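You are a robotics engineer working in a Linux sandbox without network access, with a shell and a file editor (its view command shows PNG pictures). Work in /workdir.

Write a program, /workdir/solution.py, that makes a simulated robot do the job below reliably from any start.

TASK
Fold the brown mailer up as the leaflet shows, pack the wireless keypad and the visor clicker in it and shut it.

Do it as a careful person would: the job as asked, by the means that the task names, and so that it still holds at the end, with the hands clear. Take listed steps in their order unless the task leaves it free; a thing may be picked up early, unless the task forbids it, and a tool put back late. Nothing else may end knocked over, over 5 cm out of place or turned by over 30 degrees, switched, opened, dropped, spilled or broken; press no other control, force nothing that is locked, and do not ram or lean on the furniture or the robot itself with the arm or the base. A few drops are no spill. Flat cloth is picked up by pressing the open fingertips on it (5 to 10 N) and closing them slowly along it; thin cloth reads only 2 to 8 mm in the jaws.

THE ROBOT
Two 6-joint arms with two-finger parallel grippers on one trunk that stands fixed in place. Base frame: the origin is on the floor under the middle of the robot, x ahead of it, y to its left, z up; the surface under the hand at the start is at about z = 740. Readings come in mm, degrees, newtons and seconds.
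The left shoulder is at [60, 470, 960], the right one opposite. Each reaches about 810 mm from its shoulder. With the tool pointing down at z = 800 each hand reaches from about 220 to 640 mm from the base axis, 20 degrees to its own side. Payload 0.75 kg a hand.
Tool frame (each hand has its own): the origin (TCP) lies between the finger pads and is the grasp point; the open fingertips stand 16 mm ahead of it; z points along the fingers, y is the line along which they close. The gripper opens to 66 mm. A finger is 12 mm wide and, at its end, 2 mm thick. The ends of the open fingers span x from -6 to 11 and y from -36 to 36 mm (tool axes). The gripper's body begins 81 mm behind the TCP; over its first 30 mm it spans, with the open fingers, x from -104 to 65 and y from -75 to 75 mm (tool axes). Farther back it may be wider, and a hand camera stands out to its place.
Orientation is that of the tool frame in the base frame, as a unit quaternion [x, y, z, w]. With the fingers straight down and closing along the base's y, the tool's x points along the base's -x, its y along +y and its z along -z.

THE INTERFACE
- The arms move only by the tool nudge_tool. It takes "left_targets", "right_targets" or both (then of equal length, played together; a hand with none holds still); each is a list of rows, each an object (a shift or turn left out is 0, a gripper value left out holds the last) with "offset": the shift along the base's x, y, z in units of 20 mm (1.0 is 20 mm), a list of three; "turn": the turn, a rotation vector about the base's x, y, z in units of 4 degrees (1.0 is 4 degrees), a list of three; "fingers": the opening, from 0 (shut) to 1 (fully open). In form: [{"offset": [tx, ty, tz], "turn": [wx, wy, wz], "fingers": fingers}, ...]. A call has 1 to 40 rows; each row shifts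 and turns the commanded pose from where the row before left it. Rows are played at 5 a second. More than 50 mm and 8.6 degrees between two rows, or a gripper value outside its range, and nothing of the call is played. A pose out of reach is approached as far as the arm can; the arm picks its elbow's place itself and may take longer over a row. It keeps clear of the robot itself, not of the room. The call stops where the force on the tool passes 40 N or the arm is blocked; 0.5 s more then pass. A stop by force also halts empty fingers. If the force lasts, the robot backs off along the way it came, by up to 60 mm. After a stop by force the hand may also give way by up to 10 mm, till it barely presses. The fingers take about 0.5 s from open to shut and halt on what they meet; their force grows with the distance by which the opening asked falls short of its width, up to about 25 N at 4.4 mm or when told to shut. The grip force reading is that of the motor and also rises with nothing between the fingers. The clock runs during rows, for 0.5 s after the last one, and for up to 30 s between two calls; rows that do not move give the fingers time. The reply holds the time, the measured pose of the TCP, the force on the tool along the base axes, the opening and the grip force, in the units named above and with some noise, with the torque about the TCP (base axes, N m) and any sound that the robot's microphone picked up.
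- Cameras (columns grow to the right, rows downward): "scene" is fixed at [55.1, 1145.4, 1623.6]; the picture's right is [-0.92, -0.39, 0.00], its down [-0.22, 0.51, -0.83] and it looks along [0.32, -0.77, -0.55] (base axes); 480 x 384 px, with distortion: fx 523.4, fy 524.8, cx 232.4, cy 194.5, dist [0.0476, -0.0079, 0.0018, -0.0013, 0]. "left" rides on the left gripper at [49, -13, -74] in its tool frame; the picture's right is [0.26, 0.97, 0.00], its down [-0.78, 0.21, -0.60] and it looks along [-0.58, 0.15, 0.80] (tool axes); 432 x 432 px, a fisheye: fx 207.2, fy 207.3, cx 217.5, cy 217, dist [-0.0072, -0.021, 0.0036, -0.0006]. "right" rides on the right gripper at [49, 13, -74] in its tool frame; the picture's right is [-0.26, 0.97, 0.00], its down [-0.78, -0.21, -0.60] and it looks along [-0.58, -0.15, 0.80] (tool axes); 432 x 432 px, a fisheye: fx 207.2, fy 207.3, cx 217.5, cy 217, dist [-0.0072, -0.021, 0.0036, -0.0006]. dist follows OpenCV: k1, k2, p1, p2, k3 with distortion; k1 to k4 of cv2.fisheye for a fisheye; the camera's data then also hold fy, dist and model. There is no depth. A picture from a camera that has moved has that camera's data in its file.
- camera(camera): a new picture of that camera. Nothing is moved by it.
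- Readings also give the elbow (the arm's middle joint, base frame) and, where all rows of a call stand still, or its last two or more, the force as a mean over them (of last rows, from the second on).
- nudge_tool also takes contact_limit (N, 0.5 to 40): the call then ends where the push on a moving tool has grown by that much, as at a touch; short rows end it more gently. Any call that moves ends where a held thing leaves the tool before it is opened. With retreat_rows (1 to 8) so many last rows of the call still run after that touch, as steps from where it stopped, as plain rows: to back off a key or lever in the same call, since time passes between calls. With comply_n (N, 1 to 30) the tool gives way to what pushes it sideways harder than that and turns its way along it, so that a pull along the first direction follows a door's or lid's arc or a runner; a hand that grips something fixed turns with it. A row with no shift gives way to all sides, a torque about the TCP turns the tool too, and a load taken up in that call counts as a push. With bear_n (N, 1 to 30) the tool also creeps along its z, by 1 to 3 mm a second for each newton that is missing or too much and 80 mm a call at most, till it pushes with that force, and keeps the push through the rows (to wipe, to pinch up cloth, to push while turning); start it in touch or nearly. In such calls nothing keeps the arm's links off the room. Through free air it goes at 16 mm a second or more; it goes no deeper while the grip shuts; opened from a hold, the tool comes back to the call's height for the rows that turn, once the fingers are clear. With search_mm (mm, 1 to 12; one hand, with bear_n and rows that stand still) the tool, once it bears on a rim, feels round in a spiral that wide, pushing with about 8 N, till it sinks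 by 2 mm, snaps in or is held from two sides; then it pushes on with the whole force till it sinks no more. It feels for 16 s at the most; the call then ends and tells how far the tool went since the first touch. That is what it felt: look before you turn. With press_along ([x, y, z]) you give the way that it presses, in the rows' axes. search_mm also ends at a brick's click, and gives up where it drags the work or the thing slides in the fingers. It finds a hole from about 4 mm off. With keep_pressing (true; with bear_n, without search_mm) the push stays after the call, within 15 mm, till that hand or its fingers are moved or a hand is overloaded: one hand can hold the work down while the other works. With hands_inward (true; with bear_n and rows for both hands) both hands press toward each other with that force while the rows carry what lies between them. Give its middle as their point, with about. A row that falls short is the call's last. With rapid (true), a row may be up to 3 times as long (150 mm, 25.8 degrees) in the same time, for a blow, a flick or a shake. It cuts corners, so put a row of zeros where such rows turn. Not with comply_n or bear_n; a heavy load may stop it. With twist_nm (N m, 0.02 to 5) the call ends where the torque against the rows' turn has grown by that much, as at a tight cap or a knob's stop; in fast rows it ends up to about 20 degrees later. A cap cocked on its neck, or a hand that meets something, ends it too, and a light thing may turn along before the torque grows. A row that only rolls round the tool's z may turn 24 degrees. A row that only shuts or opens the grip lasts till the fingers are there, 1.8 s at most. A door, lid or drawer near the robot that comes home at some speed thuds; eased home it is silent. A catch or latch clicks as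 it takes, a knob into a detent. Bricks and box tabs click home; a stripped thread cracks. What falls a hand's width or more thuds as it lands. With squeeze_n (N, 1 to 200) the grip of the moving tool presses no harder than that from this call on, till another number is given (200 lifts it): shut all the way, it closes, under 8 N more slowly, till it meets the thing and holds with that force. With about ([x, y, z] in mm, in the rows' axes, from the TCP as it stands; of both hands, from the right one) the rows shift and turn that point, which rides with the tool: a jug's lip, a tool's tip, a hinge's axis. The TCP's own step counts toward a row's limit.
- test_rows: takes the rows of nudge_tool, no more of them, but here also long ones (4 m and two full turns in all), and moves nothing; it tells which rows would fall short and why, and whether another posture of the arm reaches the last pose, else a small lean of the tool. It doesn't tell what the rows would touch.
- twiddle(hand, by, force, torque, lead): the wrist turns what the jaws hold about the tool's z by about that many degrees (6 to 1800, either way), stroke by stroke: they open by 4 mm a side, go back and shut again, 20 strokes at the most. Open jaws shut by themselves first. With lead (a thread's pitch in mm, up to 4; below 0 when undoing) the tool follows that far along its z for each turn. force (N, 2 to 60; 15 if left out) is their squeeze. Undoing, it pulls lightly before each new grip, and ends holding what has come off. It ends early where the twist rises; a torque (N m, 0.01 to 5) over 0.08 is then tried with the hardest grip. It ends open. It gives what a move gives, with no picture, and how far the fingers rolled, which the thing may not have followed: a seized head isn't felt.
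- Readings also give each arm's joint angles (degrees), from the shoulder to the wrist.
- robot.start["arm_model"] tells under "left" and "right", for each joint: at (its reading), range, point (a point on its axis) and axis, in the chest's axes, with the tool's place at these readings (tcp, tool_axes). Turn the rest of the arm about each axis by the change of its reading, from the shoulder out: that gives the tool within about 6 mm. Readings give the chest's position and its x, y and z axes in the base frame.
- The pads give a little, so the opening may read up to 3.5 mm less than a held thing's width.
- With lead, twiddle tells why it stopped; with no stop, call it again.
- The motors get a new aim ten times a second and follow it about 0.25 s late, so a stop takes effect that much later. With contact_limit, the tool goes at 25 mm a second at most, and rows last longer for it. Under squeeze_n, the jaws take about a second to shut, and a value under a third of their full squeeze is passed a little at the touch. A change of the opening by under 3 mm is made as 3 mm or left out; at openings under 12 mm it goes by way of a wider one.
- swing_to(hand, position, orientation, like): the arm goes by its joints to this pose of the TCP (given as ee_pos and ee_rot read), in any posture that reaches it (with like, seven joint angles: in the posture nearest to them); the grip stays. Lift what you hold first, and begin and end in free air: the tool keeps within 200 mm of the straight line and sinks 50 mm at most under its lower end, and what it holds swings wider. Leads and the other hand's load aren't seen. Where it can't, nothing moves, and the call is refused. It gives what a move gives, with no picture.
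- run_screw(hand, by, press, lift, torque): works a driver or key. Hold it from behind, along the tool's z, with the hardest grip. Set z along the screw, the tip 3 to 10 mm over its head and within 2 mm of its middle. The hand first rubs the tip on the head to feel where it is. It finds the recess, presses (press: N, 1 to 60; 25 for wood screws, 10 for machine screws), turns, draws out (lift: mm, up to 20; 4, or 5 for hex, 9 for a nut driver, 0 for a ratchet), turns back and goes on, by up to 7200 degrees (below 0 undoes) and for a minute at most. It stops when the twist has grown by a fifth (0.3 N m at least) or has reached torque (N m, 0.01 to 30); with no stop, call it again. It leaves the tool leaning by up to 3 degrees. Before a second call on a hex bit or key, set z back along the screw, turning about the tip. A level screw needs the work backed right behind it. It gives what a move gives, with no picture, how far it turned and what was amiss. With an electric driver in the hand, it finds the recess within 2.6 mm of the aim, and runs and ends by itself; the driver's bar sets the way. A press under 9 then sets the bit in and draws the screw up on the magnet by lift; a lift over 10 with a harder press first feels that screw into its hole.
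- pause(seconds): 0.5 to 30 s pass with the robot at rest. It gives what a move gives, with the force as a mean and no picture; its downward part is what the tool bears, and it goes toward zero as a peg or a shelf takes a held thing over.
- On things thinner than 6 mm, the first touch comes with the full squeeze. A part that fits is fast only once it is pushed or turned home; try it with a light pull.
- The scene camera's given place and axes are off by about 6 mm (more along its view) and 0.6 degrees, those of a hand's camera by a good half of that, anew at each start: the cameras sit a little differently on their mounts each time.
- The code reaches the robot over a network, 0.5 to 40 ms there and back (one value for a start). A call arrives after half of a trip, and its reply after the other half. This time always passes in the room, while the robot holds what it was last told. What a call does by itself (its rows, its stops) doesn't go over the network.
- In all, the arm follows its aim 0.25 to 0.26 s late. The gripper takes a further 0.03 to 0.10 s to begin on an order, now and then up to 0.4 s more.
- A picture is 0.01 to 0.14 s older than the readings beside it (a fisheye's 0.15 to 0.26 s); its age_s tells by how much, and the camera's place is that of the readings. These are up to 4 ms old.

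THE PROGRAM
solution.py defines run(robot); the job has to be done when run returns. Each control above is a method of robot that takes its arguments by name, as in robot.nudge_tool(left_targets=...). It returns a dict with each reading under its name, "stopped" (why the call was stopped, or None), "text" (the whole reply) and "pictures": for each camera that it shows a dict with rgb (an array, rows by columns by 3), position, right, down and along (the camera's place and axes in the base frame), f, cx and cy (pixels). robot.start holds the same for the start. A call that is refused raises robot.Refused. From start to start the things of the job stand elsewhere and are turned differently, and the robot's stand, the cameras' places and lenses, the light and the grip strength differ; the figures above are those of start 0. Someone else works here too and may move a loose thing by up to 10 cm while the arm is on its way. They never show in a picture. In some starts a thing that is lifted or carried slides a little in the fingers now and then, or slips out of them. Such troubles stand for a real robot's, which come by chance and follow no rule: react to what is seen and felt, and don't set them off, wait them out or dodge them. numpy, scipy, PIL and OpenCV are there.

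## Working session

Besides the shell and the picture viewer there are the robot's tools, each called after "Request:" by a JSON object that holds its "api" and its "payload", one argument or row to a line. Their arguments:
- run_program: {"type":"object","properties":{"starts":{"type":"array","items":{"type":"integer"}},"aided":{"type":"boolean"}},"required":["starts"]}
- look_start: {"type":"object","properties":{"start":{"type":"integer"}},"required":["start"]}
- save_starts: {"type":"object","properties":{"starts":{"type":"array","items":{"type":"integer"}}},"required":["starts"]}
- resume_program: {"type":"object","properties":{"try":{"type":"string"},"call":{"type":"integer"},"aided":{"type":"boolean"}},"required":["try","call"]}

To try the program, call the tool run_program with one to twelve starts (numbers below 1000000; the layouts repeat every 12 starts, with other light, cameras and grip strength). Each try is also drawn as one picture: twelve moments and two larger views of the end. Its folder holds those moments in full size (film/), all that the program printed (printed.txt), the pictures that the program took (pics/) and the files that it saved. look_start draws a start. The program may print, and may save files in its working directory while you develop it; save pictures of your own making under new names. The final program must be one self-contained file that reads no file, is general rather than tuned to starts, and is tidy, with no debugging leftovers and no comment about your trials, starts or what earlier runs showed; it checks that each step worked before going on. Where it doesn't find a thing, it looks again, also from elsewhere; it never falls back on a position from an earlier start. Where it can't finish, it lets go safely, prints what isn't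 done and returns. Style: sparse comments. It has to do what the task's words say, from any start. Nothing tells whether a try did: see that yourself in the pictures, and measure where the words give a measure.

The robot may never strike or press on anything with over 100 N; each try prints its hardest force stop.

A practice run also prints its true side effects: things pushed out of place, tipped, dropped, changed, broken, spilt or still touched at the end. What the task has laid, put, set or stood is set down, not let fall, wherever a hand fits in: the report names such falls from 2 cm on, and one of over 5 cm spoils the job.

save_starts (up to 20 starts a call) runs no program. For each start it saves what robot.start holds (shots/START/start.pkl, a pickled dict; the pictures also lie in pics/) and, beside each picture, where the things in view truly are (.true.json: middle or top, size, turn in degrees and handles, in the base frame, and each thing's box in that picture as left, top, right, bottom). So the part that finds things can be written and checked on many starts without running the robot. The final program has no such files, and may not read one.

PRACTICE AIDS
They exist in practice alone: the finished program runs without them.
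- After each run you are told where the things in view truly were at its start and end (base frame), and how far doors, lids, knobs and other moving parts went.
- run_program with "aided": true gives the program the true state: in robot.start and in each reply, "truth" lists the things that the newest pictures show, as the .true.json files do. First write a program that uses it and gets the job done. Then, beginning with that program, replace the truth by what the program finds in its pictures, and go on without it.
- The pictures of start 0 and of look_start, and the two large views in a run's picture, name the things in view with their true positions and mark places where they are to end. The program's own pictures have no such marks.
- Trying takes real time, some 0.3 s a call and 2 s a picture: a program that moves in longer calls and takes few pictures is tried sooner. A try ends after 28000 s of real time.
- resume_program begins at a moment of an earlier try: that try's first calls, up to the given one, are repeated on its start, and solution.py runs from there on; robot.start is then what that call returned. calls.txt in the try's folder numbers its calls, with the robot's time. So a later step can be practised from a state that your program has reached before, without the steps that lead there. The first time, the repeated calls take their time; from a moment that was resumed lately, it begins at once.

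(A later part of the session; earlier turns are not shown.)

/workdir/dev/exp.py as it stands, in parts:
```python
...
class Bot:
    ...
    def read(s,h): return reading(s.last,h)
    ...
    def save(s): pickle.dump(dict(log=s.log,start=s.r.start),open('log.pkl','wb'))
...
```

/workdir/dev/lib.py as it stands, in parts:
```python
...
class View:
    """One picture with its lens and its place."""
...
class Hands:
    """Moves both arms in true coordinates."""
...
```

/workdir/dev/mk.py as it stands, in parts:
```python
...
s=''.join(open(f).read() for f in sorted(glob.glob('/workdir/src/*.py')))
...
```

```bash
cd /workdir && cat src/f_shape.py src/g_world.py src/h_touch.py src/i_find.py
```

```text
# ------------------------------------------------------- the hand's shape

class Solid:
    """A convex body, from slices (z, x from, x to, y from, y to)."""

    def __init__(self, *slices, step=15.0):
        rings = np.array([[(a, c, z), (b, c, z), (b, d, z), (a, d, z)] for z, a, b, c, d in slices], float)
        self.slices, corners = slices, rings.reshape(-1, 3)
        self.low, self.high = corners.min(0), corners.max(0)
        self.planes = np.unique(ConvexHull(corners).equations.round(3), axis=0)
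        edges = [*zip(corners, np.roll(rings, 1, 1).reshape(-1, 3)), *zip(corners[:-4], corners[4:])]
        self.points = np.unique(np.vstack([np.linspace(a, b, int(norm(b - a) / step) + 2) for a, b in edges]), axis=0)

    def gap(self, T, points):
        """The least distance to the points, up to FAR."""
        P = (points - T[:3, 3]) @ T[:3, :3]
        P = P[((P > self.low - FAR) & (P < self.high + FAR)).all(1)]
        return (P @ self.planes[:, :3].T + self.planes[:, 3]).max(1, initial=-np.inf).min(initial=FAR)


FAR = 30.0
FINGER = Solid((16, -3, 8, 0, 2), (0, -6.5, 11.5, 0, 8.5), (-25, -15.5, 21, 0, 18), (-52, -26, 31.5, 1, 26),
               (-73, -17, 25, 3, 25), step=8.0)
BODY = [Solid((-72, -14, 25, -76, 76), (-101, -14, 25, -76, 76)),
        Solid((-72, 25, 62, -24, 24), (-83, 25, 67, -24, 24), (-93, 25, 60, -24, 24)),
        Solid((-80, -37, 20, -20, 20), (-135, -37, 20, -22, 22), (-230, -30, 30, -32, 32)),
        Solid((-98, -112, -106, -23, 23), (-120, -123, -37, -23, 23), (-143, -78, -37, -23, 23))]
FOREARM = Solid((0, -32, 32, -35, 35), (330, -32, 32, -35, 35), step=25.0)
TIP = np.array([2.5, 0, 16])


def hand_parts(T, opening):
    """The hand's solids with their poses; the two fingers come first."""
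    return [(FINGER, T @ pose((0, s * opening / 2, 0), np.diag([1.0, s, 1]))) for s in (1, -1)] + [(b, T) for b in BODY]


def arm_parts(arm, q, opening=None):
    T, joints, axes = chain(arm.hand, q + arm.error[:6])
    forearm = pose(joints[4] + arm.error[6:9], aim(joints[2] - joints[4], axes[4]))
    return hand_parts(shifted(T, arm.error[6:9]), arm.opening if opening is None else opening) + [(FOREARM, forearm)]


def surface(solids):
    return np.vstack([at(T, solid.points) for solid, T in solids])


def gap_to(solids, points):
    return min(solid.gap(T, points) for solid, T in solids)


def gap_between(A, B):
    return min(gap_to(A, surface(B)), gap_to(B, surface(A)))


def card_samples(step=8.0):
    rows = {}
    for k, (name, (_, _, _, outline)) in enumerate(PANELS.items()):
        low, high = outline.min(0), outline.max(0)
        grid = np.stack(np.meshgrid(*[np.arange(a + 3, b, step) for a, b in zip(low, high)]), -1).reshape(-1, 2)
        xy = np.vstack([grid[depth_in(outline, grid) > 2], outline, RIM_POINT[RIM_PANEL == k, :2]])
        rows[name] = np.c_[xy, np.full(len(xy), CARD / 2)]
    return rows


CARD_POINTS = card_samples()


def card_points(frames, without=()):
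    return np.vstack([at(frames[name], P) for name, P in CARD_POINTS.items() if name not in without])


def lean(tilt, toward, roll=0):
    """The tool, tilted to point toward a heading. Unrolled, its camera is below and its fingers close across."""
    return rot(2, toward) @ rot(1, -tilt) @ DOWN @ rot(2, roll)


def tip_at(point, R, tip=TIP):
    return pose(point - R @ tip, R)


def tip_against(point, way, R, opening=0.0, finger=0):
    """The pose in which a fingertip, or both, pushing along a way just meets the face through a point."""
    ys = [s * (opening / 2 + t) for s in ([finger] if finger else [1, -1]) for t in (0, 2)]
    corners = np.array([(x, y, 16) for x in (-3, 8) for y in ys]) @ R.T
    middle = corners.mean(0)
    return pose(point - middle - way * ((corners - middle) @ way).max(), R)


# ---------------------------------------------------- moving in free air

PLATE_X, PLATE_Z = 188.0, 850.0
PARK = np.array([25, 5, 95, 0, 75, 25.0])


class World:
    """What is known of the table top, and ways through it."""

    def __init__(self, hands):
        self.hands = hands
        self.M, self.angles = None, {}
        self.obstacles = {}

    def frames(self, **more):
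        return unfold(self.M, {**self.angles, **more})

    def room(self, hand, other=None):
        """A function that gives the clearance of a posture from the furniture and the other arm."""
        arm, mate = self.hands[hand], self.hands[OTHER[hand]]
        fixed = list(self.obstacles.values()) + (arm_parts(mate, mate.goal) if other is None else other)
        points = surface(fixed)

        def clearance(parts):
            P = surface(parts)
            plate = np.maximum(P[:, 0] - PLATE_X, P[:, 2] - PLATE_Z).min()
            return min(plate, surface(parts[2:])[:, 2].min() - TABLE, gap_to(parts, points), gap_to(fixed, P))

        return clearance

    def travel(self, hand, q, margin=14.0):
        """Goes to a posture through free air, by way of other postures if need be."""
        arm, room, card = self.hands[hand], self.room(hand), card_points(self.frames())

        def clearance(q):
            parts = arm_parts(arm, q)
            return min(room(parts), gap_to(parts, card), surface(parts[:2])[:, 2].min() - TABLE)

        def free(a, b):
            n = int(np.abs((b - a) * (9, 9, 7, 3, 4, 2)).sum() / 14) + 1
            for t in sorted(np.arange(1, n + 1) / n, key=lambda t: (t * 8) % 1):
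                p = a + t * (b - a)
                need = min([margin] + [gap - 2 + 0.2 * np.abs((p - end) * (9, 9, 7, 3, 4, 2)).sum() for end, gap in ends])
                if clearance(p) < need:
                    return False
            return True

        def near(q):
            T = arm.pose_at(q)
            way = rng.uniform(0, 90) * UP - rng.uniform(0, 70) * T[:3, 2] + rng.normal(0, 25, 3) * (tries > 6)
            return arm.solve(shifted(T, way))

        start, rng = arm.goal, np.random.default_rng(0)
        ends = [(end, clearance(end)) for end in (start, q)]
        forth, back, route = [[start]], [[q]], [q] if free(start, q) else None
        for tries in range(120):
            if route:
                break
            mine, theirs = (forth, back) if tries % 2 == 0 else (back, forth)
            branch = mine[rng.integers(len(mine))]
            via = near(branch[-1])
            if via is not None and tries > 12 and rng.random() < 0.4:
                via += rng.random() * (PARK - via) * (1, 1, 1, 1, 1, 0)
            if via is not None and free(branch[-1], via):
                mine.append(branch + [via])
                link = next((other for other in theirs if free(via, other[-1])), None)
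                if link:
                    route = (mine[-1] + link[::-1] if mine is forth else link + mine[-1][::-1])[1:]
        if not route:
            raise Trouble(f"the {hand} hand finds no free way")
        path = [p for a, b in zip([start] + route, route) for p in self.hands.arc(hand, b, a)]
        self.hands.run({hand: path})
        if arm.lost:
            self.hands.swing(hand, q)


# ------------------------------------------------------ touching the card
# Strokes are planned in the mailer's frame as if the right hand worked and the left one held.

def finger_tip(R, opening, way):
    """The pad's end of the finger that stands farthest along a way."""
    return TIP + (0, opening / 2 * np.sign(R[:, 1] @ way), 0)


def arc_point(crease, way, angle, r):
    return np.asarray(crease, float) + r * (cos(angle) * np.asarray(way, float) + sin(angle) * UP)


PRE = 9.0


class Folder(World):
    """Holding, dragging, lifting and pushing card."""

    worker, holder = "right", "left"

    def employ(self, hand):
        self.worker, self.holder = hand, OTHER[hand]

    @property
    def frame(self):
        return self.M @ np.diag([SIDE[self.worker], 1, 1, 1])

    def placed(self, T):
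        return self.frame @ T @ np.diag([1, SIDE[self.worker], 1, 1])

    def planned(self, T):
        return inv(self.frame) @ T @ np.diag([1, SIDE[self.worker], 1, 1])

    def named(self, name):
        side, _, rest = name.partition(" ")
        return OTHER[side] + " " + rest if rest and self.worker == "left" else name

    def mirrored(self, angles):
        return {self.named(name): angle for name, angle in angles.items()}

    def rate(self, hand, steps, opening=0.0, touch=(), room=None):
        """The least clearance along steps of (pose, crease angles); the fingers may meet the touched panels."""
        arm, room, worst = self.hands[hand], room or self.room(hand), FAR
        touch = [self.named(name) for name in touch]
        for T, angles in steps:
            q = arm.solve(self.placed(T), 3)
            if q is None:
                return -np.inf
            parts, frames = arm_parts(arm, q, opening), self.frames(**self.mirrored(angles))
            worst = min(worst, room(parts), gap_to(parts[:2], card_points(frames, touch)) + 3,
                        gap_to(parts[2:], card_points(frames)) - 3, q[4], 1.5 * (163 - q[2]), 3 * (q[2] - 17))
        return worst

    def choose(self, hand, options, plan, opening=0.0, touch=(), enough=14.0):
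        """The first option whose plan leaves enough room, or else the roomiest."""
        room, best, most = self.room(hand), None, -2.0
        for option in options:
            gap = self.rate(hand, plan(option), opening, touch, room)
            if gap > most:
                best, most = option, gap
            if gap >= enough:
                break
        if best is None:
            raise Trouble(f"the {hand} hand has no room")
        print('choose', hand, best, round(most, 1))  # DEV
        return best

    def reach(self, hand, T, back, opening=0.0):
        """Brings a hand exactly to a pose, from a little way back."""
        H = self.hands
        if H[hand].opening != opening:
            if H.grip(hand, opening) > opening + 1.7 and not opening:
                raise Trouble(f"the {hand} hand has caught something")
        self.travel(hand, H.joint_path(hand, [self.placed(shifted(T, back))])[0])
        H.move(hand, self.placed(T), 8)
        H.settle(hand)

    def go(self, hand, poses, step=8.0, forces=None, openings=None):
        """Moves through poses, with a force exerted and an opening at each."""
        H, path, extras = self.hands, [], [np.r_[self.hands[hand].push, self.hands[hand].opening]]
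        for i, T in enumerate(poses):
            line = H.line(hand, self.placed(T), step, path[-1] if path else None)
            path += line
            extra = np.r_[self.frame[:3, :3] @ (np.zeros(3) if forces is None else forces[i]),
                          H[hand].opening if openings is None else openings[i]]
            extras += list(np.linspace(extras[-1], extra, len(line) + 1)[1:])
        extras = np.array(extras[1:])
        return H.follow(hand, path, 1, pushes=extras[:, :3], openings=extras[:, 3])

    def insist(self, hand, way, most=14.0):
        """Makes up for the arm's give in a push along a way."""
        arm, extra, way = self.hands[hand], 0.0, self.frame[:3, :3] @ way
        T = arm.target
        for _ in range(5):
            miss = (at(T, TIP) - at(arm.T, TIP)) @ way
            if miss < 0.7 or extra >= most:
                break
            extra = min(extra + miss, most)
            self.hands.follow(hand, [shifted(T, extra * way)], 1)
        print('insist', round(extra, 1), round(miss, 1))  # DEV

    def hold(self, hand, point, R, newtons=20):
        self.reach(hand, tip_against(point + 5 * UP, -UP, R), 30 * UP)
        if not self.hands.touch(hand):
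            raise Trouble(f"the {hand} hand does not feel the card")
        self.hands.press(hand, newtons)

    def let_go(self, hand):
        self.hands.press(hand, 0)
        self.hands.move(hand, shifted(self.hands[hand].target, 25 * UP), 8)

    def park(self, hand):
        self.travel(hand, PARK)

    def drag(self, target, points, leans):
        """Slides the flat blank with a fingertip of each hand."""
        H = self.hands
        for h in HANDS:
            self.hold(h, points[h], leans[h], 10)
        start = {h: H[h].target for h in HANDS}
        grips = {h: at(inv(self.M) @ start[h], TIP) for h in HANDS}
        n = int(max(norm(at(target, p) - at(self.M, p)) for p in grips.values()) / 6) + 2
        H.run({h: H.joint_path(h, [tip_at(at(between(self.M, target, (i + 1) / n), grips[h]), start[h][:3, :3])
                                   for i in range(n)]) for h in HANDS}, 2)
        self.M = target
        for h in HANDS:
            H.press(h, 0)
        H.run({h: H.joint_path(h, H.line(h, shifted(H[h].target, 25 * UP), 8)) for h in HANDS})

    def fingertip(self, hand, way):
        T = self.planned(self.hands[hand].T)
        return at(T, finger_tip(T[:3, :3], self.hands[hand].opening, way))

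    def hook(self, hand, crease, way, length, top, stance, clear=30):
        """Lifts a flap off the table by the friction of a finger's pad on its edge, and lets it go again."""
        H, way = self.hands, np.asarray(way, float)
        self.reach(hand, hook_pose(crease, way, stance, 0, length + 3, 7), 35 * UP, 66.0)
        if not H.touch(hand):
            raise Trouble(f"the {hand} hand does not feel the table")
        z = self.fingertip(hand, way)[2]
        print('touch', self.fingertip(hand, way))  # DEV
        self.go(hand, [hook_pose(crease, way, stance, 0, r, z) for r in (length + 1, length - 2)], 2, [-6 * UP - 3 * way, -6 * UP - (PRE + 4) * way])
        print('in', self.fingertip(hand, way), inv(self.M)[:3,:3] @ H[hand].force)  # DEV
        angles = np.r_[0, 1.5, 3, np.linspace(6, top, 8)]
        self.go(hand, [hook_pose(crease, way, stance, a, length - 2, z) for a in angles], 6,
                [arc_point(0, way, a, -PRE) + arc_point(0, way, a + 90, a / 18) for a in angles])
        p = self.fingertip(hand, way) - crease; print('up', p, np.hypot(p @ way, p[2]))  # DEV
        self.go(hand, [hook_pose(crease, way, stance, top, length + 7, z), hook_pose(crease, way, stance, clear, length + 26, z)])


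FINGERS = surface([(Solid(*FINGER.slices, step=2.0), T) for _, T in hand_parts(np.eye(4), 0)[:2]])


def behind(angles, name, xy, R):
    """The pose in which the shut fingers, their tip at a place of the blank, meet a panel's outer face."""
    F = unfold(np.eye(4), angles)[name]
    T = tip_at(at(F, (*xy, 0)), R)
    P = at(inv(F) @ T, FINGERS)
    return shifted(T, -F[:3, 2] * P[depth_in(PANELS[name][3], P[:, :2]) > 0, 2].max(initial=0))


def behind_edge(angle, length, pitch, depth):
    """The angle and radius of a fingertip whose face, at a pitch, bears on a flap's edge."""
    slant = min(angle + pitch, 90)
    r, lag = length - 3 - depth * sin(slant), depth * cos(slant) + CARD / 2
    return angle - heading((r, lag)), np.hypot(r, lag)


def shove_pose(crease, way, stance, angle, length, pitch=14.0, depth=14.0, opening=66.0):
    """The open hand with its outer finger behind a flap's edge."""
    return hook_pose(crease, way, stance, *behind_edge(angle, length, pitch, depth), CARD / 2, pitch, opening)


def hook_pose(crease, way, stance, angle, r, z=0.0, pitch=None, opening=66.0):
    """The open hand with its outer fingertip on an arc round a crease. A stance is a lean along the crease and a roll."""
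    sideways, roll = stance
    pitch = 9 + 0.35 * min(angle, 32) if pitch is None else pitch
    R = turn(np.cross(UP, way) * pitch) @ turn(np.multiply(way, sideways)) @ lean(0, heading(np.negative(way)), roll)
    return tip_at(arc_point(crease, way, angle, r) + z * UP, R, finger_tip(R, opening, way))


# The back wall's angle: the fork's slope against it, its slant toward the lid and how far its roll trails.
FORK = np.array([(0, 30, 0, 0), (10, 30, 0, 9), (20, 27, 0, 6), (40, 20, 8, 5), (60, 10, 14, 5), (70, 3, 18, 2),
                 (85, -6, 21, 0), (105, -8, 22, 3), (112, -8, 23, 7), (132, -13, 28, 33)], float)


def fork_pose(angle, opening=66.0, x=74.0, r=45.0):
    """The right hand, coming from the side, with one finger under the back wall."""
    slope, slant, trail = [np.interp(angle, FORK[:, 0], column) for column in FORK.T[1:]]
    along, face, across = [arc_point(0, (0, 1, 0), angle + a, 1) for a in (0, 90, 90 - trail)]
    R = aim(-cos(slope) * (sin(slant) * along + (cos(slant), 0, 0)) - sin(slope) * face, across)
    return tip_at(r * along - CARD / 2 * face + (x, HALF_Y, CARD / 2), R, finger_tip(R, opening, -face))


def side_angles(rise, top, inner, hand="right"):
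    return {hand + " outer": rise, hand + " top": top, hand + " inner": inner}


# The side wall's three creases, the tool's tilt, and the room left behind the outer wall.
RAISE = np.array([(0, 2, 10, 30), (15, 6, 25, 30), (45, 6, 25, 33), (70, 6, 25, 36), (90, 6, 25, 40)], float)
CURL = np.array([(50, 2, 18, 48), (90, 4, 22, 45), (91, 14, 32, 42), (90, 45, 35, 38), (75, 70, 35, 34), (68, 82, 35, 33)], float)
ROLL = np.array([(45, 50, 20, 14, 40), (65, 55, 35, 14, 22), (82, 56, 44, 14, 6), (90, 58, 52, 14, 1), (90, 60, 70, 12, 0),
                 (90, 62, 88, 8, 0), (90, 62, 105, 4, 0), (90, 62, 118, 0, 0)], float)


def curl_pose(rise, top, inner, tilt, r=None, slant=0.0, roll=90.0, y=0.0):
    """The shut hand with its leading finger on the inner wall: on its face at a radius, or else behind its edge."""
    F, R = unfold(np.eye(4), side_angles(rise, top, inner))["right inner"], rot(1, tilt) @ rot(0, slant) @ lean(0, 180, roll)
    out = R[:, 1] * np.sign(R[0, 1])
    if r:
        lead = at(F, (156.3 + r, y, 0))
    else:
        lead = arc_point(at(F, (156.3, y, CARD / 2)), (1, 0, 0), *behind_edge(rise + top + inner, 58.7, tilt - 21, 13))
    lead += out * 2 * (out @ F[:3, 2] < 0)
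    lead[2] = max(lead[2], 5)
    return tip_at(lead, R)


def roll_pose(rise, top, inner, tilt, slack, r=46.0, slant=12.0, y=-8.0):
    """The pose and opening with one finger on the inner wall and the other behind the outer one."""
    T, F = curl_pose(rise, top, inner, tilt, r, slant, -90, y), unfold(np.eye(4), side_angles(rise, 0, 0))["right outer"]
    out = T[:3, 1] * np.sign(T[0, 1])
    opening = np.clip((F[:3, 3] - at(T, TIP)) @ F[:3, 2] / min(out @ F[:3, 2], -0.01) + slack, 0, 64)
    return shifted(T, out * opening / 2), opening


def ear_press_pose(back, R, r=40.0):
    """The shut fingers lying across the sloping edge of the far back ear."""
    edge = at(unfold(np.eye(4), {"back": back, "left back ear": 88})["left back ear"], (-85 - r, 132 - 0.625 * r, CARD / 2))
    return tip_at(edge + 5.5 * UP, R, TIP - (0, 0, 12))


# ------------------------------------------------ finding things on the table

CELL = 4.0
GRID_X, GRID_Y = np.arange(40, 1100, CELL), np.arange(-720, 900, CELL)
GRID = np.stack(np.meshgrid(GRID_X, GRID_Y, [TABLE], indexing="ij"), -1)[:, :, 0]


def from_above(view, layer, points):
    """A layer of a picture at points in the room, and where the picture shows them."""
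    pixels = view.project(points)
    steep = unit(view.T[:3, 3] - points)[..., 2] > 0.3
    return view.sample(layer, pixels), view.inside(pixels, 6) & steep & (view.sample(view.light, pixels) > 0.36 * view.white)


def guess_blank(view):
    """The place at which the flat blank best covers what is brown in a picture."""
    warm, seen = from_above(view, view.warm, GRID[::2, ::2])
    low = np.percentile(warm[seen], 30)
    brown = np.where(seen, np.clip((warm - low) / 0.06 - 1, -1, 1), 0).astype(np.float32)
    best = (-np.inf, None)
    for yaw in range(-180, 180, 5):
        shape = np.zeros((81, 81), np.uint8)
        for _, _, _, outline in PANELS.values():
            cv2.fillConvexPoly(shape, (outline @ rot(2, yaw)[:2, :2].T / (2 * CELL) + 40.5)[:, ::-1].astype(int), 1)
        kernel = 1.7 * shape - 0.7 * cv2.dilate(shape, np.ones((7, 7)))
        score = cv2.filter2D(brown, -1, kernel, borderType=cv2.BORDER_CONSTANT)
        score *= norm(GRID[::2, ::2, :2], axis=2) < 650
        i, j = np.unravel_index(score.argmax(), score.shape)
        best = max(best, (score[i, j] / np.abs(kernel).sum(), (GRID_X[2 * i], GRID_Y[2 * j], yaw)))
    return best
```

```bash
cd /workdir && cat dev/harness.py dev/e9.py dev/e5_walls.py dev/st.py dev/e8.py dev/s2.py dev/mk.py dev/off.py dev/sheet.py
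```

```text
# ---- dev harness
import os, pickle, threading, time, sys
np.set_printoptions(precision=1, suppress=True, linewidth=200)
ODDS = 5
class Spy:
    """wraps the robot: watchdog, call count, truth, picture log"""
    def __init__(s, robot):
        s.r = robot; s.start = robot.start; s.Refused = robot.Refused; s.n = 0; s.base = 0; s.truth = {}; s.t = time.time(); s.log = []; s.last = robot.start
        s.note(robot.start)
        def dog():
            while True:
                time.sleep(5)
                if time.time() - s.t > 240: print('WATCHDOG', flush=True); os._exit(3)
        threading.Thread(target=dog, daemon=True).start()
    def note(s, r):
        for t in r.get('truth', []) or []: s.truth[t['name'].replace('brown mailer ', '')] = dict(t, call=s.n)
    def __getattr__(s, name):
        def f(**kw):
            r = getattr(s.r, name)(**kw); s.n += 1; s.t = time.time(); s.note(r)
            if name != 'camera' and name != 'test_rows':
                s.last = r
                odd = [l for l in r['text'].split('\n') if l.split(':')[0].replace(' ', '_') not in KNOWN and 'joints allow' not in l and 'stops so far' not in l]
                if odd: print(f'  [{s.n}] ODD', '; '.join(odd)[:170]); s.odd = s.__dict__.get('odd', 0) + bool(r['stopped']); assert s.odd < ODDS, 'too odd'
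            return r
        return f
    def M(s):
        m = s.truth['brown mailer']; return on_table(*m['centre'][:2], m['yaw'])
    def angles(s):
        return {SHORT(k): t['now'] for k, t in s.truth.items() if 'now' in t}
    def brief(s):
        m = s.truth['brown mailer']
        now = {'box': f"{m['centre'][0]:.0f},{m['centre'][1]:.0f},{m['yaw']:.0f}", **{ABBR(SHORT(k)): round(t['now']) for k, t in sorted(s.truth.items()) if 'now' in t}}
        old = s.__dict__.get('shown', {}); s.shown = now
        return (f"TILT {m['tilt']} " if m.get('tilt') else '') + ' '.join(f'{k}={v}' for k, v in now.items() if v != old.get(k, 0))
def SHORT(k): return k.replace(' wall top', ' top').replace(' wall', '').replace('lid wing', 'wing').replace(' flap', '')
def ABBR(k): return k.replace('left ', 'L').replace('right ', 'R').replace('front ear', 'fe').replace('back ear', 'be')
KNOWN = {'time', 'chest_position', 'chest_axes'} | {h + '_' + k for h in HANDS for k in ('ee_pos', 'ee_rot', 'ft_force', 'moment', 'grip_width', 'finger_force', 'joint_angles', 'elbow', 'mean_force')}
def dump_arms(H): return {h: dict(H[h].__dict__) for h in HANDS}
def load_arms(H, d):
    for h in HANDS: H[h].__dict__.update({k: v for k, v in d[h].items() if k != 'lag' or v[0, 1] > -1.5})

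def truth_state(R, fresh=6):
    """pose from all listed panel middles, and the angles"""
    ang = R.angles(); M0 = R.M(); t0 = R.truth['brown mailer']['call']; rows = []
    F = unfold(np.eye(4), ang)
    for k, t in R.truth.items():
        n = SHORT(k)
        if n in PANELS and t['call'] >= t0 - 2 and abs(ang.get(n, 0)) < 3 and n not in ('tuck',) and 'wing' not in n:
            o = PANELS[n][3]; rows.append((at(F[n], [*(o.min(0) + o.max(0)) / 2, 1.5]), t['centre']))
    return M0, ang
def snap(R, W, tag, cams=('scene', 'left', 'right'), fit=True):
    from PIL import Image
    H = W.hands; V = [H.look(c) for c in cams]
    for c, v in zip(cams, V): Image.fromarray(v.rgb).save(f's_{R.n:03d}_{tag}_{c}.png')
    W.angles.update(R.angles()); M = G55 @ R.M(); note = ''
    pickle.dump(dict(views=[(v.camera, v.lens, v.T) for v in V], M=M, angles=dict(W.angles), truth=R.truth, arms=dump_arms(H)), open(f'd_{R.n:03d}_{tag}.pkl', 'wb'))
    if fit:
        W.M, _, share = fit_mailer([v for v in V if v.camera != 'scene'], M, W.angles, reaches=(6, 3, 2)); D = inv(M) @ W.M
        note = f'| fit {D[:2,3]} {heading(D[:,0]):.1f} {share:.2f}' if norm(D[:2,3]) > 4.5 else ''
    print(f'[{R.n}] {tag}:', R.brief(), note)
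    assert not STRICT or R.truth['brown mailer'].get('tilt', 0) < 25 and norm((M - W.M)[:3, 3]) < 12, 'box lost'
STRICT = True
G55 = on_table(311.5, 5.5, -84.7) @ inv(on_table(315, 5, -84))
def state(W, h, tip=TIP):
    a = W.hands[h]; Mi = inv(W.frame)
    return f"{h[0]} tip {at(Mi @ a.T, tip)} aim {at(Mi @ a.target, tip)} F {Mi[:3,:3] @ a.force} w {a.width}"
def mark(R, W, name, **kw):
    n = R.n + R.base
    pickle.dump(dict(arms=dump_arms(W.hands), n=n, world={k: v for k, v in W.__dict__.items() if k not in ('hands', 'obstacles')}, truth=R.truth, **kw), open(f'mark_{name}.pkl', 'wb')); print(f'MARK {name} call {n}')
def resume(robot, path, cls=None):
    R = Spy(robot); H = Hands(R); C = pickle.load(open(path, 'rb')); load_arms(H, C['arms']); R.base = C['n']
    R.truth = {**{k: dict(t, call=-9) for k, t in C.get('truth', {}).items()}, **R.truth}
    W = (cls or World)(H); W.__dict__.update(C.get('world', {}))
    if 'place' in C: W.M = on_table(*C['place'])
    return R, H, W
SURVEY=np.array([(5,-3,90,0,80,5),(30,-3,90,0,80,30),(42,0,85,0,58,25),(55,8,74,0,92,55)],float)
def keep(v): return dict(camera=v.camera,lens={k:a for k,a in v.lens.items()},read=getattr(v,'read',None),angles=getattr(v,'angles',None))
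def run(robot):
    R=Spy(robot);H=Hands(R);W=Folder(H);M=R.M()
    for h in HANDS: print(H.swing(h,np.r_[min(H[h].angles[0],50),SURVEY[0,1:5],min(H[h].angles[5],50)]),end=' ')
    V=[]
    for q in SURVEY[::-1]:
        H.run({h:H.arc(h,q) for h in HANDS},2);V+=[H.look(h) for h in HANDS]
    V.append(H.look('scene'))
    lf=R.truth.get('mailer leaflet');print(lf and (lf['centre'],lf['yaw']))
    W.M=M
    if lf: W.obstacles['leaflet']=(Solid((0,-210,210,-97,97),(265,-210,210,-3,3),step=20.),on_table(*lf['centre'][:2],lf['yaw']))
    for h in HANDS:
        room=W.room(h)
        for q in viewpoints(H[h],M,9):
            if room(arm_parts(H[h],q))<29: print('skip',h);continue
            W.travel(h,q,28);H.send({h:[H[h].told]},1);V.append(H.look(h))
        W.travel(h,SURVEY[0],28)
    pickle.dump(dict(views=[keep(v) for v in V],truth=R.truth),open('survey.pkl','wb'))
def run(robot):
    R,H,W=resume(robot,'/workdir/runs/019_start55/mark_held.pkl',Folder);h='right'
    W.let_go('left');snap(R,W,'start');Mi=inv(W.M)
    k=R.truth['wireless keypad'];print(k)
    G=pose((*k['centre'][:2],TABLE+20),rot(2,k['yaw']+90)@DOWN);W.reach(h,Mi@G,40*UP,66.);print(H.grip(h,0))
    H.move(h,shifted(G,40*UP));G=pose((340,-420,TABLE+20),G[:3,:3]);H.move(h,shifted(G,40*UP),25);H.move(h,G,8);H.grip(h,66);H.move(h,shifted(G,50*UP))
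    W.hold('left',np.array([55,-30,3.]),lean(43,89,38),22);snap(R,W,'held');mark(R,W,'held')
    c,w,st=(104,56.5,0),(0,1,0),(0,-90)
    for k in range(3):
        W.hook(h,c,w,58,44,st);snap(R,W,'hooked');a0=W.angles['back']
        if a0>6: break
    mark(R,W,'hooked');T=fork_pose(0,66,146,44)
    W.reach(h,shifted(T,9*UP),(0,0,40),66.);print(H.touch(h),W.fingertip(h,-UP));z=W.fingertip(h,-UP)[2]+1.5
    W.go(h,[shifted(T,(z+1)*UP)]);snap(R,W,'before')
    W.go(h,[shifted(fork_pose(0,66,x,44),z*UP) for x in (140,72)],5);print(W.fingertip(h,-UP),state(W,h));snap(R,W,'under')
    for lo,hi,w in ((10,70,66),(70,90,9),(90,112,9),(112,130,30)):
        H[h].opening=w
        W.go(h,[fork_pose(a,w) for a in np.linspace(lo,hi,5)],8,[arc_point(0,(0,1,0),a+90,a/18) for a in np.linspace(lo,hi,5)]);print(state(W,h));snap(R,W,f'a{hi}')
    R.pause(seconds=8);snap(R,W,'over')
    W.go(h,[fork_pose(a,30) for a in (115,100,85,75)]);W.go(h,[shifted(fork_pose(75,30),(0,12,0)),shifted(fork_pose(75,30),(80,15,35))]);W.let_go('left');snap(R,W,'back')
    mark(R,W,'back')
    W.park('right');W.hold('left',np.array([-50,-8,3.]),lean(43,-9,228),22);snap(R,W,'held')
    c,w,st=(-22,-56.5,0),(0,-1,0),(0,-90)
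    for k in range(3):
        W.hook('right',c,w,61,58,st);snap(R,W,'hooked');a0=W.angles['front']
        if a0>15: break
    W.let_go('left');W.park('right');snap(R,W,'free');W.hold('left',np.array([-15,33,3.]),lean(30,37,140),22);snap(R,W,'held2');mark(R,W,'held2')
    c,st=(60,-56.5,0),(-11,-90)
    W.reach('right',shifted(shove_pose(c,w,st,a0,61,8),(0,-8,0)),30*UP,66.)
    for lo,hi in ((a0,60),(60,100),(100,142)):
        W.go('right',[shove_pose(c,w,st,a,61,min(16,a/2.5)) for a in np.linspace(lo,hi,6)],8,[arc_point(0,w,a+90,a/22) for a in np.linspace(lo,hi,6)]);print(state(W,'right'));snap(R,W,f'a{hi}')
    R.pause(seconds=8);snap(R,W,'over')
    W.go('right',[shove_pose(c,w,st,a,61) for a in range(130,59,-10)]+[hook_pose(c,w,st,75,85,pitch=15)]);snap(R,W,'front')
    W.let_go('left');W.park('right');W.park('left');snap(R,W,'front');mark(R,W,'front')
def ear(R,W,name,sg,l0,l1,top=142,hold=8):
    H=W.hands;h=W.worker;base=W.mirrored(W.angles)
    def P(a):
        t=np.clip(a/145,0,1);return behind({**base,name:a},name,(85+38,sg*(56.5+20)),lean(*(np.array(l0)*(1-t)+np.array(l1)*t)))
    def F(a): return unfold(np.eye(4),{**base,name:a})[name][:3,2]*max(a,0)/45
    a0=base.get(name,0);n=unfold(np.eye(4),base)[name][:3,2]
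    W.reach(h,shifted(P(a0),-8*n),np.array([25,0,25.])-6*n)
    A=np.linspace(a0,top,16);W.go(h,[P(a) for a in A],8,[F(a) for a in A])
    R.pause(seconds=hold)
    W.go(h,[P(a) for a in np.linspace(top,65,8)]+[shifted(P(65),(25,0,25))]);snap(R,W,'ear')
def ears(R,W):
    ear(R,W,'right back ear',1,(52,175,40),(46,158,40))
    ear(R,W,'right front ear',-1,(50,177,66),(50,177,66))
def key(table,u): return [np.interp(u,np.arange(len(table)),c) for c in table.T]
def side_now(W):
    A=W.mirrored(W.angles);return [A.get('right '+n,0) for n in ('outer','top','inner')]
def deep_front(R,W,top=160):
    H=W.hands;h=W.worker;c,w,st=(60,-56.5,0),(0,-1,0),(-11,-90);a0=W.angles['front']
    op=lambda a:float(np.interp(a,(100,130),(66,30)))
    P=lambda a:shove_pose(c,w,st,a,61,min(16,a/2.5),14,op(a))
    W.reach(h,shifted(P(a0),(0,-8,0)),30*UP,66.);A=np.linspace(a0,top,14)
    W.go(h,[P(a) for a in A],8,[arc_point(0,w,a+90,6) for a in A],[op(a) for a in A]);R.pause(seconds=8);snap(R,W,'over')
    A=np.arange(top,69,-10);W.go(h,[P(a) for a in A]+[hook_pose(c,w,st,75,85,pitch=15)],8,None,[op(a) for a in A]+[66]);snap(R,W,'front')
def normal(k): return arc_point(0,(1,0,0),sum(k[:3])+90,1)
def curl(R,W,r1=15):
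    H=W.hands;h=W.worker
    for k in range(3):
        W.hook(h,(153,0,0),(1,0,0),62,50,(0,90));snap(R,W,'hooked')
        if sum(side_now(W))>12: break
    T=curl_pose(*side_now(W),30);W.reach(h,shifted(T,(8,0,0)),(10,0,30),0.)
    u0=0.3+np.clip((sum(side_now(W))-12)/34,0,1)
    W.go(h,[T]+[curl_pose(*key(RAISE,u)) for u in np.linspace(u0,4,16)],6);R.pause(seconds=4);print(state(W,h));snap(R,W,'raise')
    W.go(h,[curl_pose(*key(RAISE,u)) for u in np.linspace(4,1.7,8)]+[shifted(curl_pose(*key(RAISE,1.7)),(25,0,0))]);snap(R,W,'raised')
    k=side_now(W);T=curl_pose(*k,48,r1);W.reach(h,shifted(T,-6*normal(k)),(45,0,10),0.);u0=max(0.1,(k[0]-50)/40)
    for u1 in (1,2,3,4,5):
        K=[key(CURL,u) for u in np.linspace(u0,u1,5)];u0=u1
        W.go(h,[curl_pose(*k,r1) for k in K],4,[normal(k)*(4 if u1<2 else 9) for k in K]);print(state(W,h));snap(R,W,f'c{u1}')
    R.pause(seconds=8);snap(R,W,'curl')
    T=W.planned(H[h].target);W.go(h,[shifted(T,(12,0,12)),shifted(T,(60,0,25))],5);snap(R,W,'curled')
def right_back(R,W,N=14):
    H=W.hands;h=W.holder;L=lean(58,15,0);b=W.angles['back']
    W.reach(h,shifted(ear_press_pose(b,L),6*UP),(-10,0,25),0.);H.touch(h)
    dz=(at(W.planned(H[h].T),TIP)-at(ear_press_pose(b,L),TIP))[2]
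    A=np.linspace(b,88,8);W.go(h,[shifted(ear_press_pose(a,L),dz*UP) for a in A],4,[(0,0,-f) for f in np.linspace(6,N,8)]);snap(R,W,'upright')
def roll(R,W,stops=(3,4,5,6,7)):
    H=W.hands;h=W.worker;k=side_now(W)
    T,w=roll_pose(*k,14,40);n=normal(k)
    W.reach(h,shifted(T,-8*n),-20*n+15*UP,w);u0=float(np.interp(sum(k)+15,ROLL[:,:3].sum(1),np.arange(len(ROLL))))
    W.go(h,[T])
    for u1 in stops:
        K=[key(ROLL,u) for u in np.linspace(u0,u1,int((u1-u0)*4)+1)];u0=u1;S=[roll_pose(*k) for k in K]
        W.go(h,[s[0] for s in S],6,None,[s[1] for s in S]);print(state(W,h));snap(R,W,f'u{u1}')
    print(H.grip(W.worker,0));snap(R,W,'pinch')
def leave(R,W):
    H=W.hands;H.grip(W.worker,44);snap(R,W,'open');H.move(W.worker,shifted(H[W.worker].target,60*UP));snap(R,W,'left')
exec(open('/workdir/dev/s2.py').read())

EARS={'right back ear':np.array([(0,52,175,40),(145,46,158,40)],float),'right front ear':np.array([(-45,28,198,66),(30,50,177,66)],float)}
def ear(R,W,name,top=142,hold=8):
    H=W.hands;h=W.worker;base=W.mirrored(W.angles);tab=EARS[name];sg=1 if 'back' in name else -1
    def P(a): return behind({**base,name:a},name,(85+38,sg*(56.5+20)),lean(*[np.interp(a,tab[:,0],c) for c in tab.T[1:]]))
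    def F(a): return unfold(np.eye(4),{**base,name:a})[name][:3,2]*max(a,0)/45
    a0=base.get(name,0);n=unfold(np.eye(4),base)[name][:3,2]
    W.reach(h,shifted(P(a0),-7*n),np.array([18,0,28.])-3*n)
    A=np.linspace(a0,top,18);W.go(h,[P(a) for a in A],8,[F(a) for a in A])
    R.pause(seconds=hold)
    W.go(h,[P(a) for a in np.linspace(top,65,8)]+[shifted(P(65),(25,0,25))]);snap(R,W,'ear')
def ears(R,W):
    for n in EARS: ear(R,W,n)
def run(robot):
    R,H,W=resume(robot,'/workdir/runs/038_start55/mark_front.pkl',Folder);R.base-=1
    W.hold('left',np.array([-15,33,3.]),lean(30,37,140),22);snap(R,W,'held');deep_front(R,W);W.park('right');W.let_go('left');W.park('left')
    for h in ('left','right'):
        W.employ(h)
        W.hold(W.holder,np.array([-18,-15,3.]),lean(24,0,177),20)
        ears(R,W)
        if h=='left': W.park(h);W.let_go(W.holder);W.park(W.holder)
    bend2(R,W);W.park(W.worker)
    W.let_go(W.holder);W.park(W.holder);snap(R,W,'free');mark(R,W,'curled')
    right_back(R,W,9);roll3(R,W);seat3(R,W)
    if sum(side_now(W))>262: press_top(R,W)
    W.let_go(W.holder);W.park(W.worker);W.park(W.holder);snap(R,W,'end');mark(R,W,'side')
    if sum(side_now(W))<262: return
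    W.employ('left');W.hold(W.holder,np.array([-23,-9,3.]),lean(11,53,143),20)
    bend2(R,W);W.park(W.worker);W.let_go(W.holder)
    W.reach(W.holder,tip_at(np.array([-76.,0,72]),lean(45,0,-90)),(-10,0,15),0.);H.touch(W.holder);H.press(W.holder,12)
    roll3(R,W);seat3(R,W)
    if sum(side_now(W))>262: press_top(R,W)
    W.let_go(W.holder);W.park(W.worker);W.park(W.holder);snap(R,W,'end');mark(R,W,'sides')
exec(open('/workdir/dev/st.py').read())
BEND=np.array([(90,6,25,40),(91,8,50,38),(91,10,80,36),(91,12,100,34)],float)
ROLL1=np.array([(50,5,50,14,40),(70,8,60,14,22),(88,10,75,14,6),(90,12,90,14,1),(90,15,108,10,0),(90,28,120,5,0),(90,58,122,0,0)],float)
ROLL2=np.array([(50,42,18,14,40),(68,55,30,14,22),(86,70,35,14,6),(90,75,45,12,1),(90,78,57,8,0),(90,78,72,4,0),(90,68,112,0,0)],float)
def side_hook(R,W):
    for k in range(3):
        W.hook(W.worker,(153,0,0),(1,0,0),62,50,(0,90));snap(R,W,'hooked')
        if sum(side_now(W))>12: break
    T=curl_pose(*side_now(W),30);W.reach(W.worker,shifted(T,(8,0,0)),(10,0,30),0.)
    u0=0.3+np.clip((sum(side_now(W))-12)/34,0,1)
    W.go(W.worker,[T]+[curl_pose(*key(RAISE,u)) for u in np.linspace(u0,4,16)],6)
def bend1(R,W):
    H=W.hands;h=W.worker;side_hook(R,W);snap(R,W,'raise')
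    K=[key(BEND,u) for u in np.linspace(0,3,10)];W.go(h,[curl_pose(*k,46) for k in K],5,[normal(k)*4 for k in K]);R.pause(seconds=6);print(state(W,h));snap(R,W,'bend')
    W.go(h,[curl_pose(*k,46) for k in K[::-2]]+[curl_pose(70,4,35,40,46),curl_pose(45,4,35,40,46),shifted(curl_pose(45,4,35,40,46),(20,0,10))]);snap(R,W,'bent')
def bend2(R,W,r1=15):
    H=W.hands;h=W.worker;side_hook(R,W);R.pause(seconds=4)
    W.go(h,[curl_pose(*key(RAISE,u)) for u in np.linspace(4,1.7,8)]+[shifted(curl_pose(*key(RAISE,1.7)),(25,0,0))]);snap(R,W,'raised')
    k=side_now(W);T=curl_pose(*k,48,r1);W.reach(h,shifted(T,-6*normal(k)),(45,0,10),0.);u0=max(0.1,(k[0]-50)/40)
    K=[key(CURL,u) for u in np.linspace(u0,4,17)]
    W.go(h,[curl_pose(*k,r1) for k in K],4,[normal(k)*(4 if i<4 else 9) for i,k in enumerate(K)]);R.pause(seconds=8);snap(R,W,'curl')
    T=W.planned(H[h].target);W.go(h,[shifted(T,(12,0,12)),shifted(T,(60,0,25))],5);snap(R,W,'curled')
def roll2(R,W,TAB,r):
    H=W.hands;h=W.worker;k=side_now(W)
    T,w=roll_pose(*k,14,40,r);n=normal(k)
    W.reach(h,shifted(T,-8*n),-20*n+15*UP,w);u0=float(np.interp(sum(k)+15,TAB[:,:3].sum(1),np.arange(len(TAB))))
    W.go(h,[T]);off=np.zeros(3)
    for u1 in (2,3,4,5,6):
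        S=[roll_pose(*key(TAB,u),r) for u in np.linspace(u0,u1,int((u1-u0)*4)+2)[1:]];u0=u1
        if not W.go(h,[shifted(s[0],off) for s in S],6,None,[s[1] for s in S]): W.go(h,[shifted(S[-1][0],off)],6,None,[S[-1][1]])
        print(state(W,h));snap(R,W,f'u{u1}',('scene',h))
        if u1==5: off=off+UP*np.clip((at(H[h].T,TIP)-at(H[h].target,TIP))[2],-3,8)
    print(H.grip(h,0));R.pause(seconds=3);snap(R,W,'pinch',('scene',h))
def rocked(T,delta,width):
    corner=np.array([90,0,62.]);d=62-at(T,TIP)[2];S=pose(corner,rot(1,-delta))@pose(-corner)
    return S@shifted(T,(-((width+d*sin(delta))/cos(delta)-width)/2,0,0))
def seat2(R,W):
    H=W.hands;h=W.worker;T=W.planned(H[h].T);w0=H[h].width
    W.go(h,[T],8,[-12*UP]);print(state(W,h));snap(R,W,'down',('scene',h))
    for d in (5,10,15,20):
        W.go(h,[rocked(T,d,w0)],3,[-12*UP]);R.pause(seconds=1);print(state(W,h));snap(R,W,f'rock{d}',('scene',h))
        if side_now(W)[1]>84 and sum(side_now(W))>266: break
    W.go(h,[rocked(T,d,w0)]);H.grip(h,40);W.go(h,[shifted(rocked(T,d/2,w0),15*UP),shifted(T,65*UP)]);snap(R,W,'out',('scene',h))
def top_pose(y,L=(45,180,90)): return tip_at(np.array([76.,y,66.]),lean(*L))
def press_top(R,W):
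    H=W.hands;h=W.worker
    for y in (0,):
        W.reach(h,shifted(top_pose(y),6*UP),(10,0,15),0.);H.touch(h);print(state(W,h))
        for N in (15,28):
            H.press(h,N);R.pause(seconds=1);snap(R,W,f'top{N}',('scene',h))
        W.let_go(h)

def clamp_pose(z=36,y=-6,slant=38): return tip_at(np.array([-85.,y,z]),rot(0,slant)@lean(0,0,-90))
def clamp(R,W):
    H=W.hands;h=W.holder;W.reach(h,clamp_pose(),40*UP,36.);print('clamp',H.grip(h,0));H.press(h,10);snap(R,W,'clamped')
def unclamp(R,W):
    H=W.hands;h=W.holder;H.press(h,0);H.grip(h,36);H.move(h,shifted(H[h].target,45*UP))

ROLL3=np.array([(50,42,18,14,40),(68,55,30,14,22),(86,72,35,12,6),(90,82,40,6,2),(90,88,48,0,1),(90,90,56,-5,4)],float)
def roll3(R,W,TAB=ROLL3,r=48):
    H=W.hands;h=W.worker;k=side_now(W)
    T,w=roll_pose(*k,14,40,r);n=normal(k)
    W.reach(h,shifted(T,-8*n),-20*n+15*UP,w);u0=float(np.interp(sum(k)+15,TAB[:,:3].sum(1),np.arange(len(TAB))))
    W.go(h,[T])
    for u1 in (2,3,5):
        S=[roll_pose(*key(TAB,u),r) for u in np.linspace(u0,u1,int((u1-u0)*4)+2)[1:]];u0=u1
        if not W.go(h,[s[0] for s in S],6,None,[s[1] for s in S]): W.go(h,[S[-1][0]],6,None,[S[-1][1]])
        print(state(W,h));snap(R,W,f'u{u1}',('scene',h))
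    R.pause(seconds=8);snap(R,W,'wait',('scene',h))
    T,w=S[-1];out=T[:3,1]*np.sign(T[0,1]);T=shifted(T,UP*np.clip((at(H[h].T,TIP)-at(H[h].target,TIP))[2],-3,8))
    for O in (np.linspace(w,22,4)[1:],(18,14,11)): 
        W.go(h,[shifted(T,out*(w-o)/2) for o in O],3,None,O);print(state(W,h));snap(R,W,'close',('scene',h))
    print(H.grip(h,0));snap(R,W,'pinch',('scene',h))
def seated(W): return side_now(W)[1]>78 and sum(side_now(W))>266
def seat3(R,W):
    H=W.hands;h=W.worker
    def done(tag):
        print(state(W,h));snap(R,W,tag,('scene',h));return seated(W)
    T=W.planned(H[h].T)
    if H[h].width>14.5:
        for d in (-4,-8):
            W.go(h,[rocked(T,d,H[h].width)],3);done(f'unjam{d}')
        T=W.planned(H[h].T)
    for sq,N in ((200,0),(10,20),(200,30),(7,16),(14,30)):
        if N:
            H.grip(h,0,squeeze_n=sq);R.pause(seconds=1);done(f'sq{sq}');H.press(h,N);R.pause(seconds=2)
        if done(f'N{N}'): break
        H.press(h,0)
    H.press(h,0);H.grip(h,40,squeeze_n=200);W.go(h,[shifted(T,65*UP)]);snap(R,W,'out',('scene',h))
import sys,glob
s=''.join(open(f).read() for f in sorted(glob.glob('/workdir/src/*.py')))
open('/workdir/dev/lib.py','w').write(s)
if len(sys.argv)>1: s+='\n'+open('/workdir/dev/harness.py').read()+'\n'+open(sys.argv[1]).read()
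open('/workdir/solution.py','w').write(s)
compile(s,'solution.py','exec')
import sys;sys.path.insert(0,'/workdir/dev')
exec(open('/workdir/dev/lib.py').read());exec(open('/workdir/dev/harness.py').read())
class Fake:
    start=pickle.load(open('/workdir/shots/55/start.pkl','rb'));Refused=Exception
H=Hands(Fake);W=Folder(H);W.M=on_table(370,-25,-90)
for h in HANDS: H[h].goal=PARK.copy()
def put(h,T,opening=0):
    H[h].goal=H[h].solve(W.placed(T),3);H[h].opening=opening;assert H[h].goal is not None
def detail(h,steps,opening=0,touch=()):
    room=W.room(h)
    for T,st in steps:
        q=H[h].solve(W.placed(T),3)
        if q is None: print(st,'unreachable',H[h].postures(W.placed(T))[:1]);continue
        P=arm_parts(H[h],q,opening);F=W.frames(**st)
        g={n:(gap_to(P[:2],at(F[n],CARD_POINTS[n])),gap_to(P[2:],at(F[n],CARD_POINTS[n]))) for n in PANELS}
        print({ABBR(k):round(v) for k,v in st.items()},'room %.0f'%room(P),'q',q.round(),' '.join(f'{ABBR(n)}:{a:.0f}/{b:.0f}' for n,(a,b) in g.items() if min(a,b)<14))
def rank(h,options,plan,opening=0,touch=(),n=8):
    room=W.room(h);r=sorted([(W.rate(h,plan(o),opening,touch,room),i,o) for i,o in enumerate(options)],key=lambda t:(-t[0],t[1]))
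    print(h,' '.join(f'{o}:{g:.0f}' for g,i,o in r[:n]));return r[0][2]
from itertools import product
from scipy.optimize import differential_evolution as de
W.M=on_table(378,-25,-90)
def hold_pose(x,y,t,hd,ro,z=3.): return tip_against(np.array([x,y,z]),-UP,lean(t,hd,ro))
def design(bounds,make,holder='left',it=20,pop=8,cost=lambda v:0,cap=16):
    """make(v) -> (holder pose, holder touch, [(steps, opening, touch)...])"""
    h=OTHER[holder]
    def score(v,show=False):
        T,ht,strokes=make(v);H[h].goal=PARK;g=30
        if T is not None:
            states=[(T,st) for steps,_,_ in strokes for _,st in steps]
            g=W.rate(holder,states,0,ht)
            if show: detail(holder,[states[0],states[-1]])
            if g<-50: return 100
            put(holder,T)
        else: H[holder].goal=PARK
        for steps,w,touch in strokes:
            g=min(g,W.rate(h,steps,w,touch))
            if show: detail(h,steps,w)
        return -max(min(g,cap+.1*(g-cap)),-90)+cost(v)
    r=de(score,bounds,maxiter=it,popsize=pop,seed=1,polish=False,tol=0);print('best',r.x.round(),round(-r.fun,1));score(r.x,True);return r.x
import sys,glob,re
from PIL import Image,ImageDraw
# usage: sheet.py run pattern cols [crop x0 y0 x1 y1] [scale]
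run=glob.glob(f'/workdir/runs/{int(sys.argv[1]):03d}_*');run=sorted(run)
if ':' in sys.argv[2]: st,pat=sys.argv[2].split(':');run=[r for r in run if r.endswith('start'+st)]
else: pat=sys.argv[2]
fs=[f for f in sorted(glob.glob(run[0]+'/s_*.png')) if re.search(pat,f.split('/')[-1])]
cols=int(sys.argv[3]);crop=[int(a) for a in sys.argv[4:8]];sc=float(sys.argv[8]) if len(sys.argv)>8 else 1
ims=[]
for f in fs:
    im=Image.open(f)
    if crop and 'scene' in f: im=im.crop(crop)
    if 'scene' in f or not crop: im=im.resize((int(im.width*sc),int(im.height*sc)),Image.BICUBIC)
    ImageDraw.Draw(im).text((3,3),f.split('/')[-1][2:-4],fill=(255,255,0));ims.append(im)
w=max(i.width for i in ims);h=max(i.height for i in ims)
S=Image.new('RGB',(w*min(cols,len(ims)),h*((len(ims)+cols-1)//cols)))
for k,i in enumerate(ims): S.paste(i,(w*(k%cols),h*(k//cols)))
S.save('/workdir/v/s.png');print(len(ims),S.size)
```

```bash
cd /workdir && cat > dev/sv.py <<'EOF'
import sys;sys.path.insert(0,'/workdir/dev')
exec(open('/workdir/dev/lib.py').read());exec(open('/workdir/dev/harness.py').read())
from PIL import Image
def load(n,run='053'):
    D=pickle.load(open(f'/workdir/runs/{run}_start{n}/survey.pkl','rb'))
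    class Fake: start=pickle.load(open(f'/workdir/shots/{n}/start.pkl','rb'));Refused=Exception
    H=Hands(Fake);V=[]
    for d in D['views']:
        v=View(d['lens']);v.camera=d['camera'];v.read=d['read'];v.angles=d['angles'];V.append(v)
    return H,V,D['truth']
def tile(ims,cols,path='/workdir/v/s.png'):
    ims=[Image.fromarray(np.clip(i,0,255).astype(np.uint8)).convert('RGB') if not isinstance(i,Image.Image) else i for i in ims]
    w=max(i.width for i in ims);h=max(i.height for i in ims);S=Image.new('RGB',(w*min(cols,len(ims)),h*((len(ims)+cols-1)//cols)))
    for k,i in enumerate(ims): S.paste(i,(w*(k%cols),h*(k//cols)))
    S.save(path)
EOF
cat > dev/t9.py <<'EOF'
exec(open('/workdir/dev/sv.py').read())
H,V,T=load(0);tile([v.rgb for v in V[:9]],4)
print(T.keys());print(T['mailer leaflet'],T['wireless keypad'],T['visor clicker'])
EOF
python3 dev/mk.py && timeout 100 python3 dev/t9.py
```

```text
dict_keys(['brown mailer', 'wireless keypad', 'inside', 'visor clicker', 'right wall top', 'right back ear', 'right inner wall', 'right outer wall', 'right lid wing', 'right front ear', 'back wall', 'left front ear', 'lid', 'front wall', 'left outer wall', 'left wall top', 'left inner wall', 'left back ear', 'mailer leaflet', 'left lid wing', 'tuck flap'])
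{'name': 'mailer leaflet', 'centre': [654.0, 365.0, 873.0], 'size': [420.0, 193.0, 265.0], 'yaw': -90.0, 'tilt': 0, 'foot_top_z': [740.0, 1005.0], 'call': 70} {'name': 'wireless keypad', 'centre': [548.0, -341.0, 749.0], 'size': [46.0, 114.0, 18.0], 'yaw': 74.0, 'tilt': 0, 'foot_top_z': [740.0, 758.0], 'call': 70} {'name': 'visor clicker', 'centre': [425.0, 338.0, 748.0], 'size': [40.0, 72.0, 17.0], 'yaw': -137.0, 'tilt': 0, 'foot_top_z': [740.0, 757.0], 'call': 70}
```

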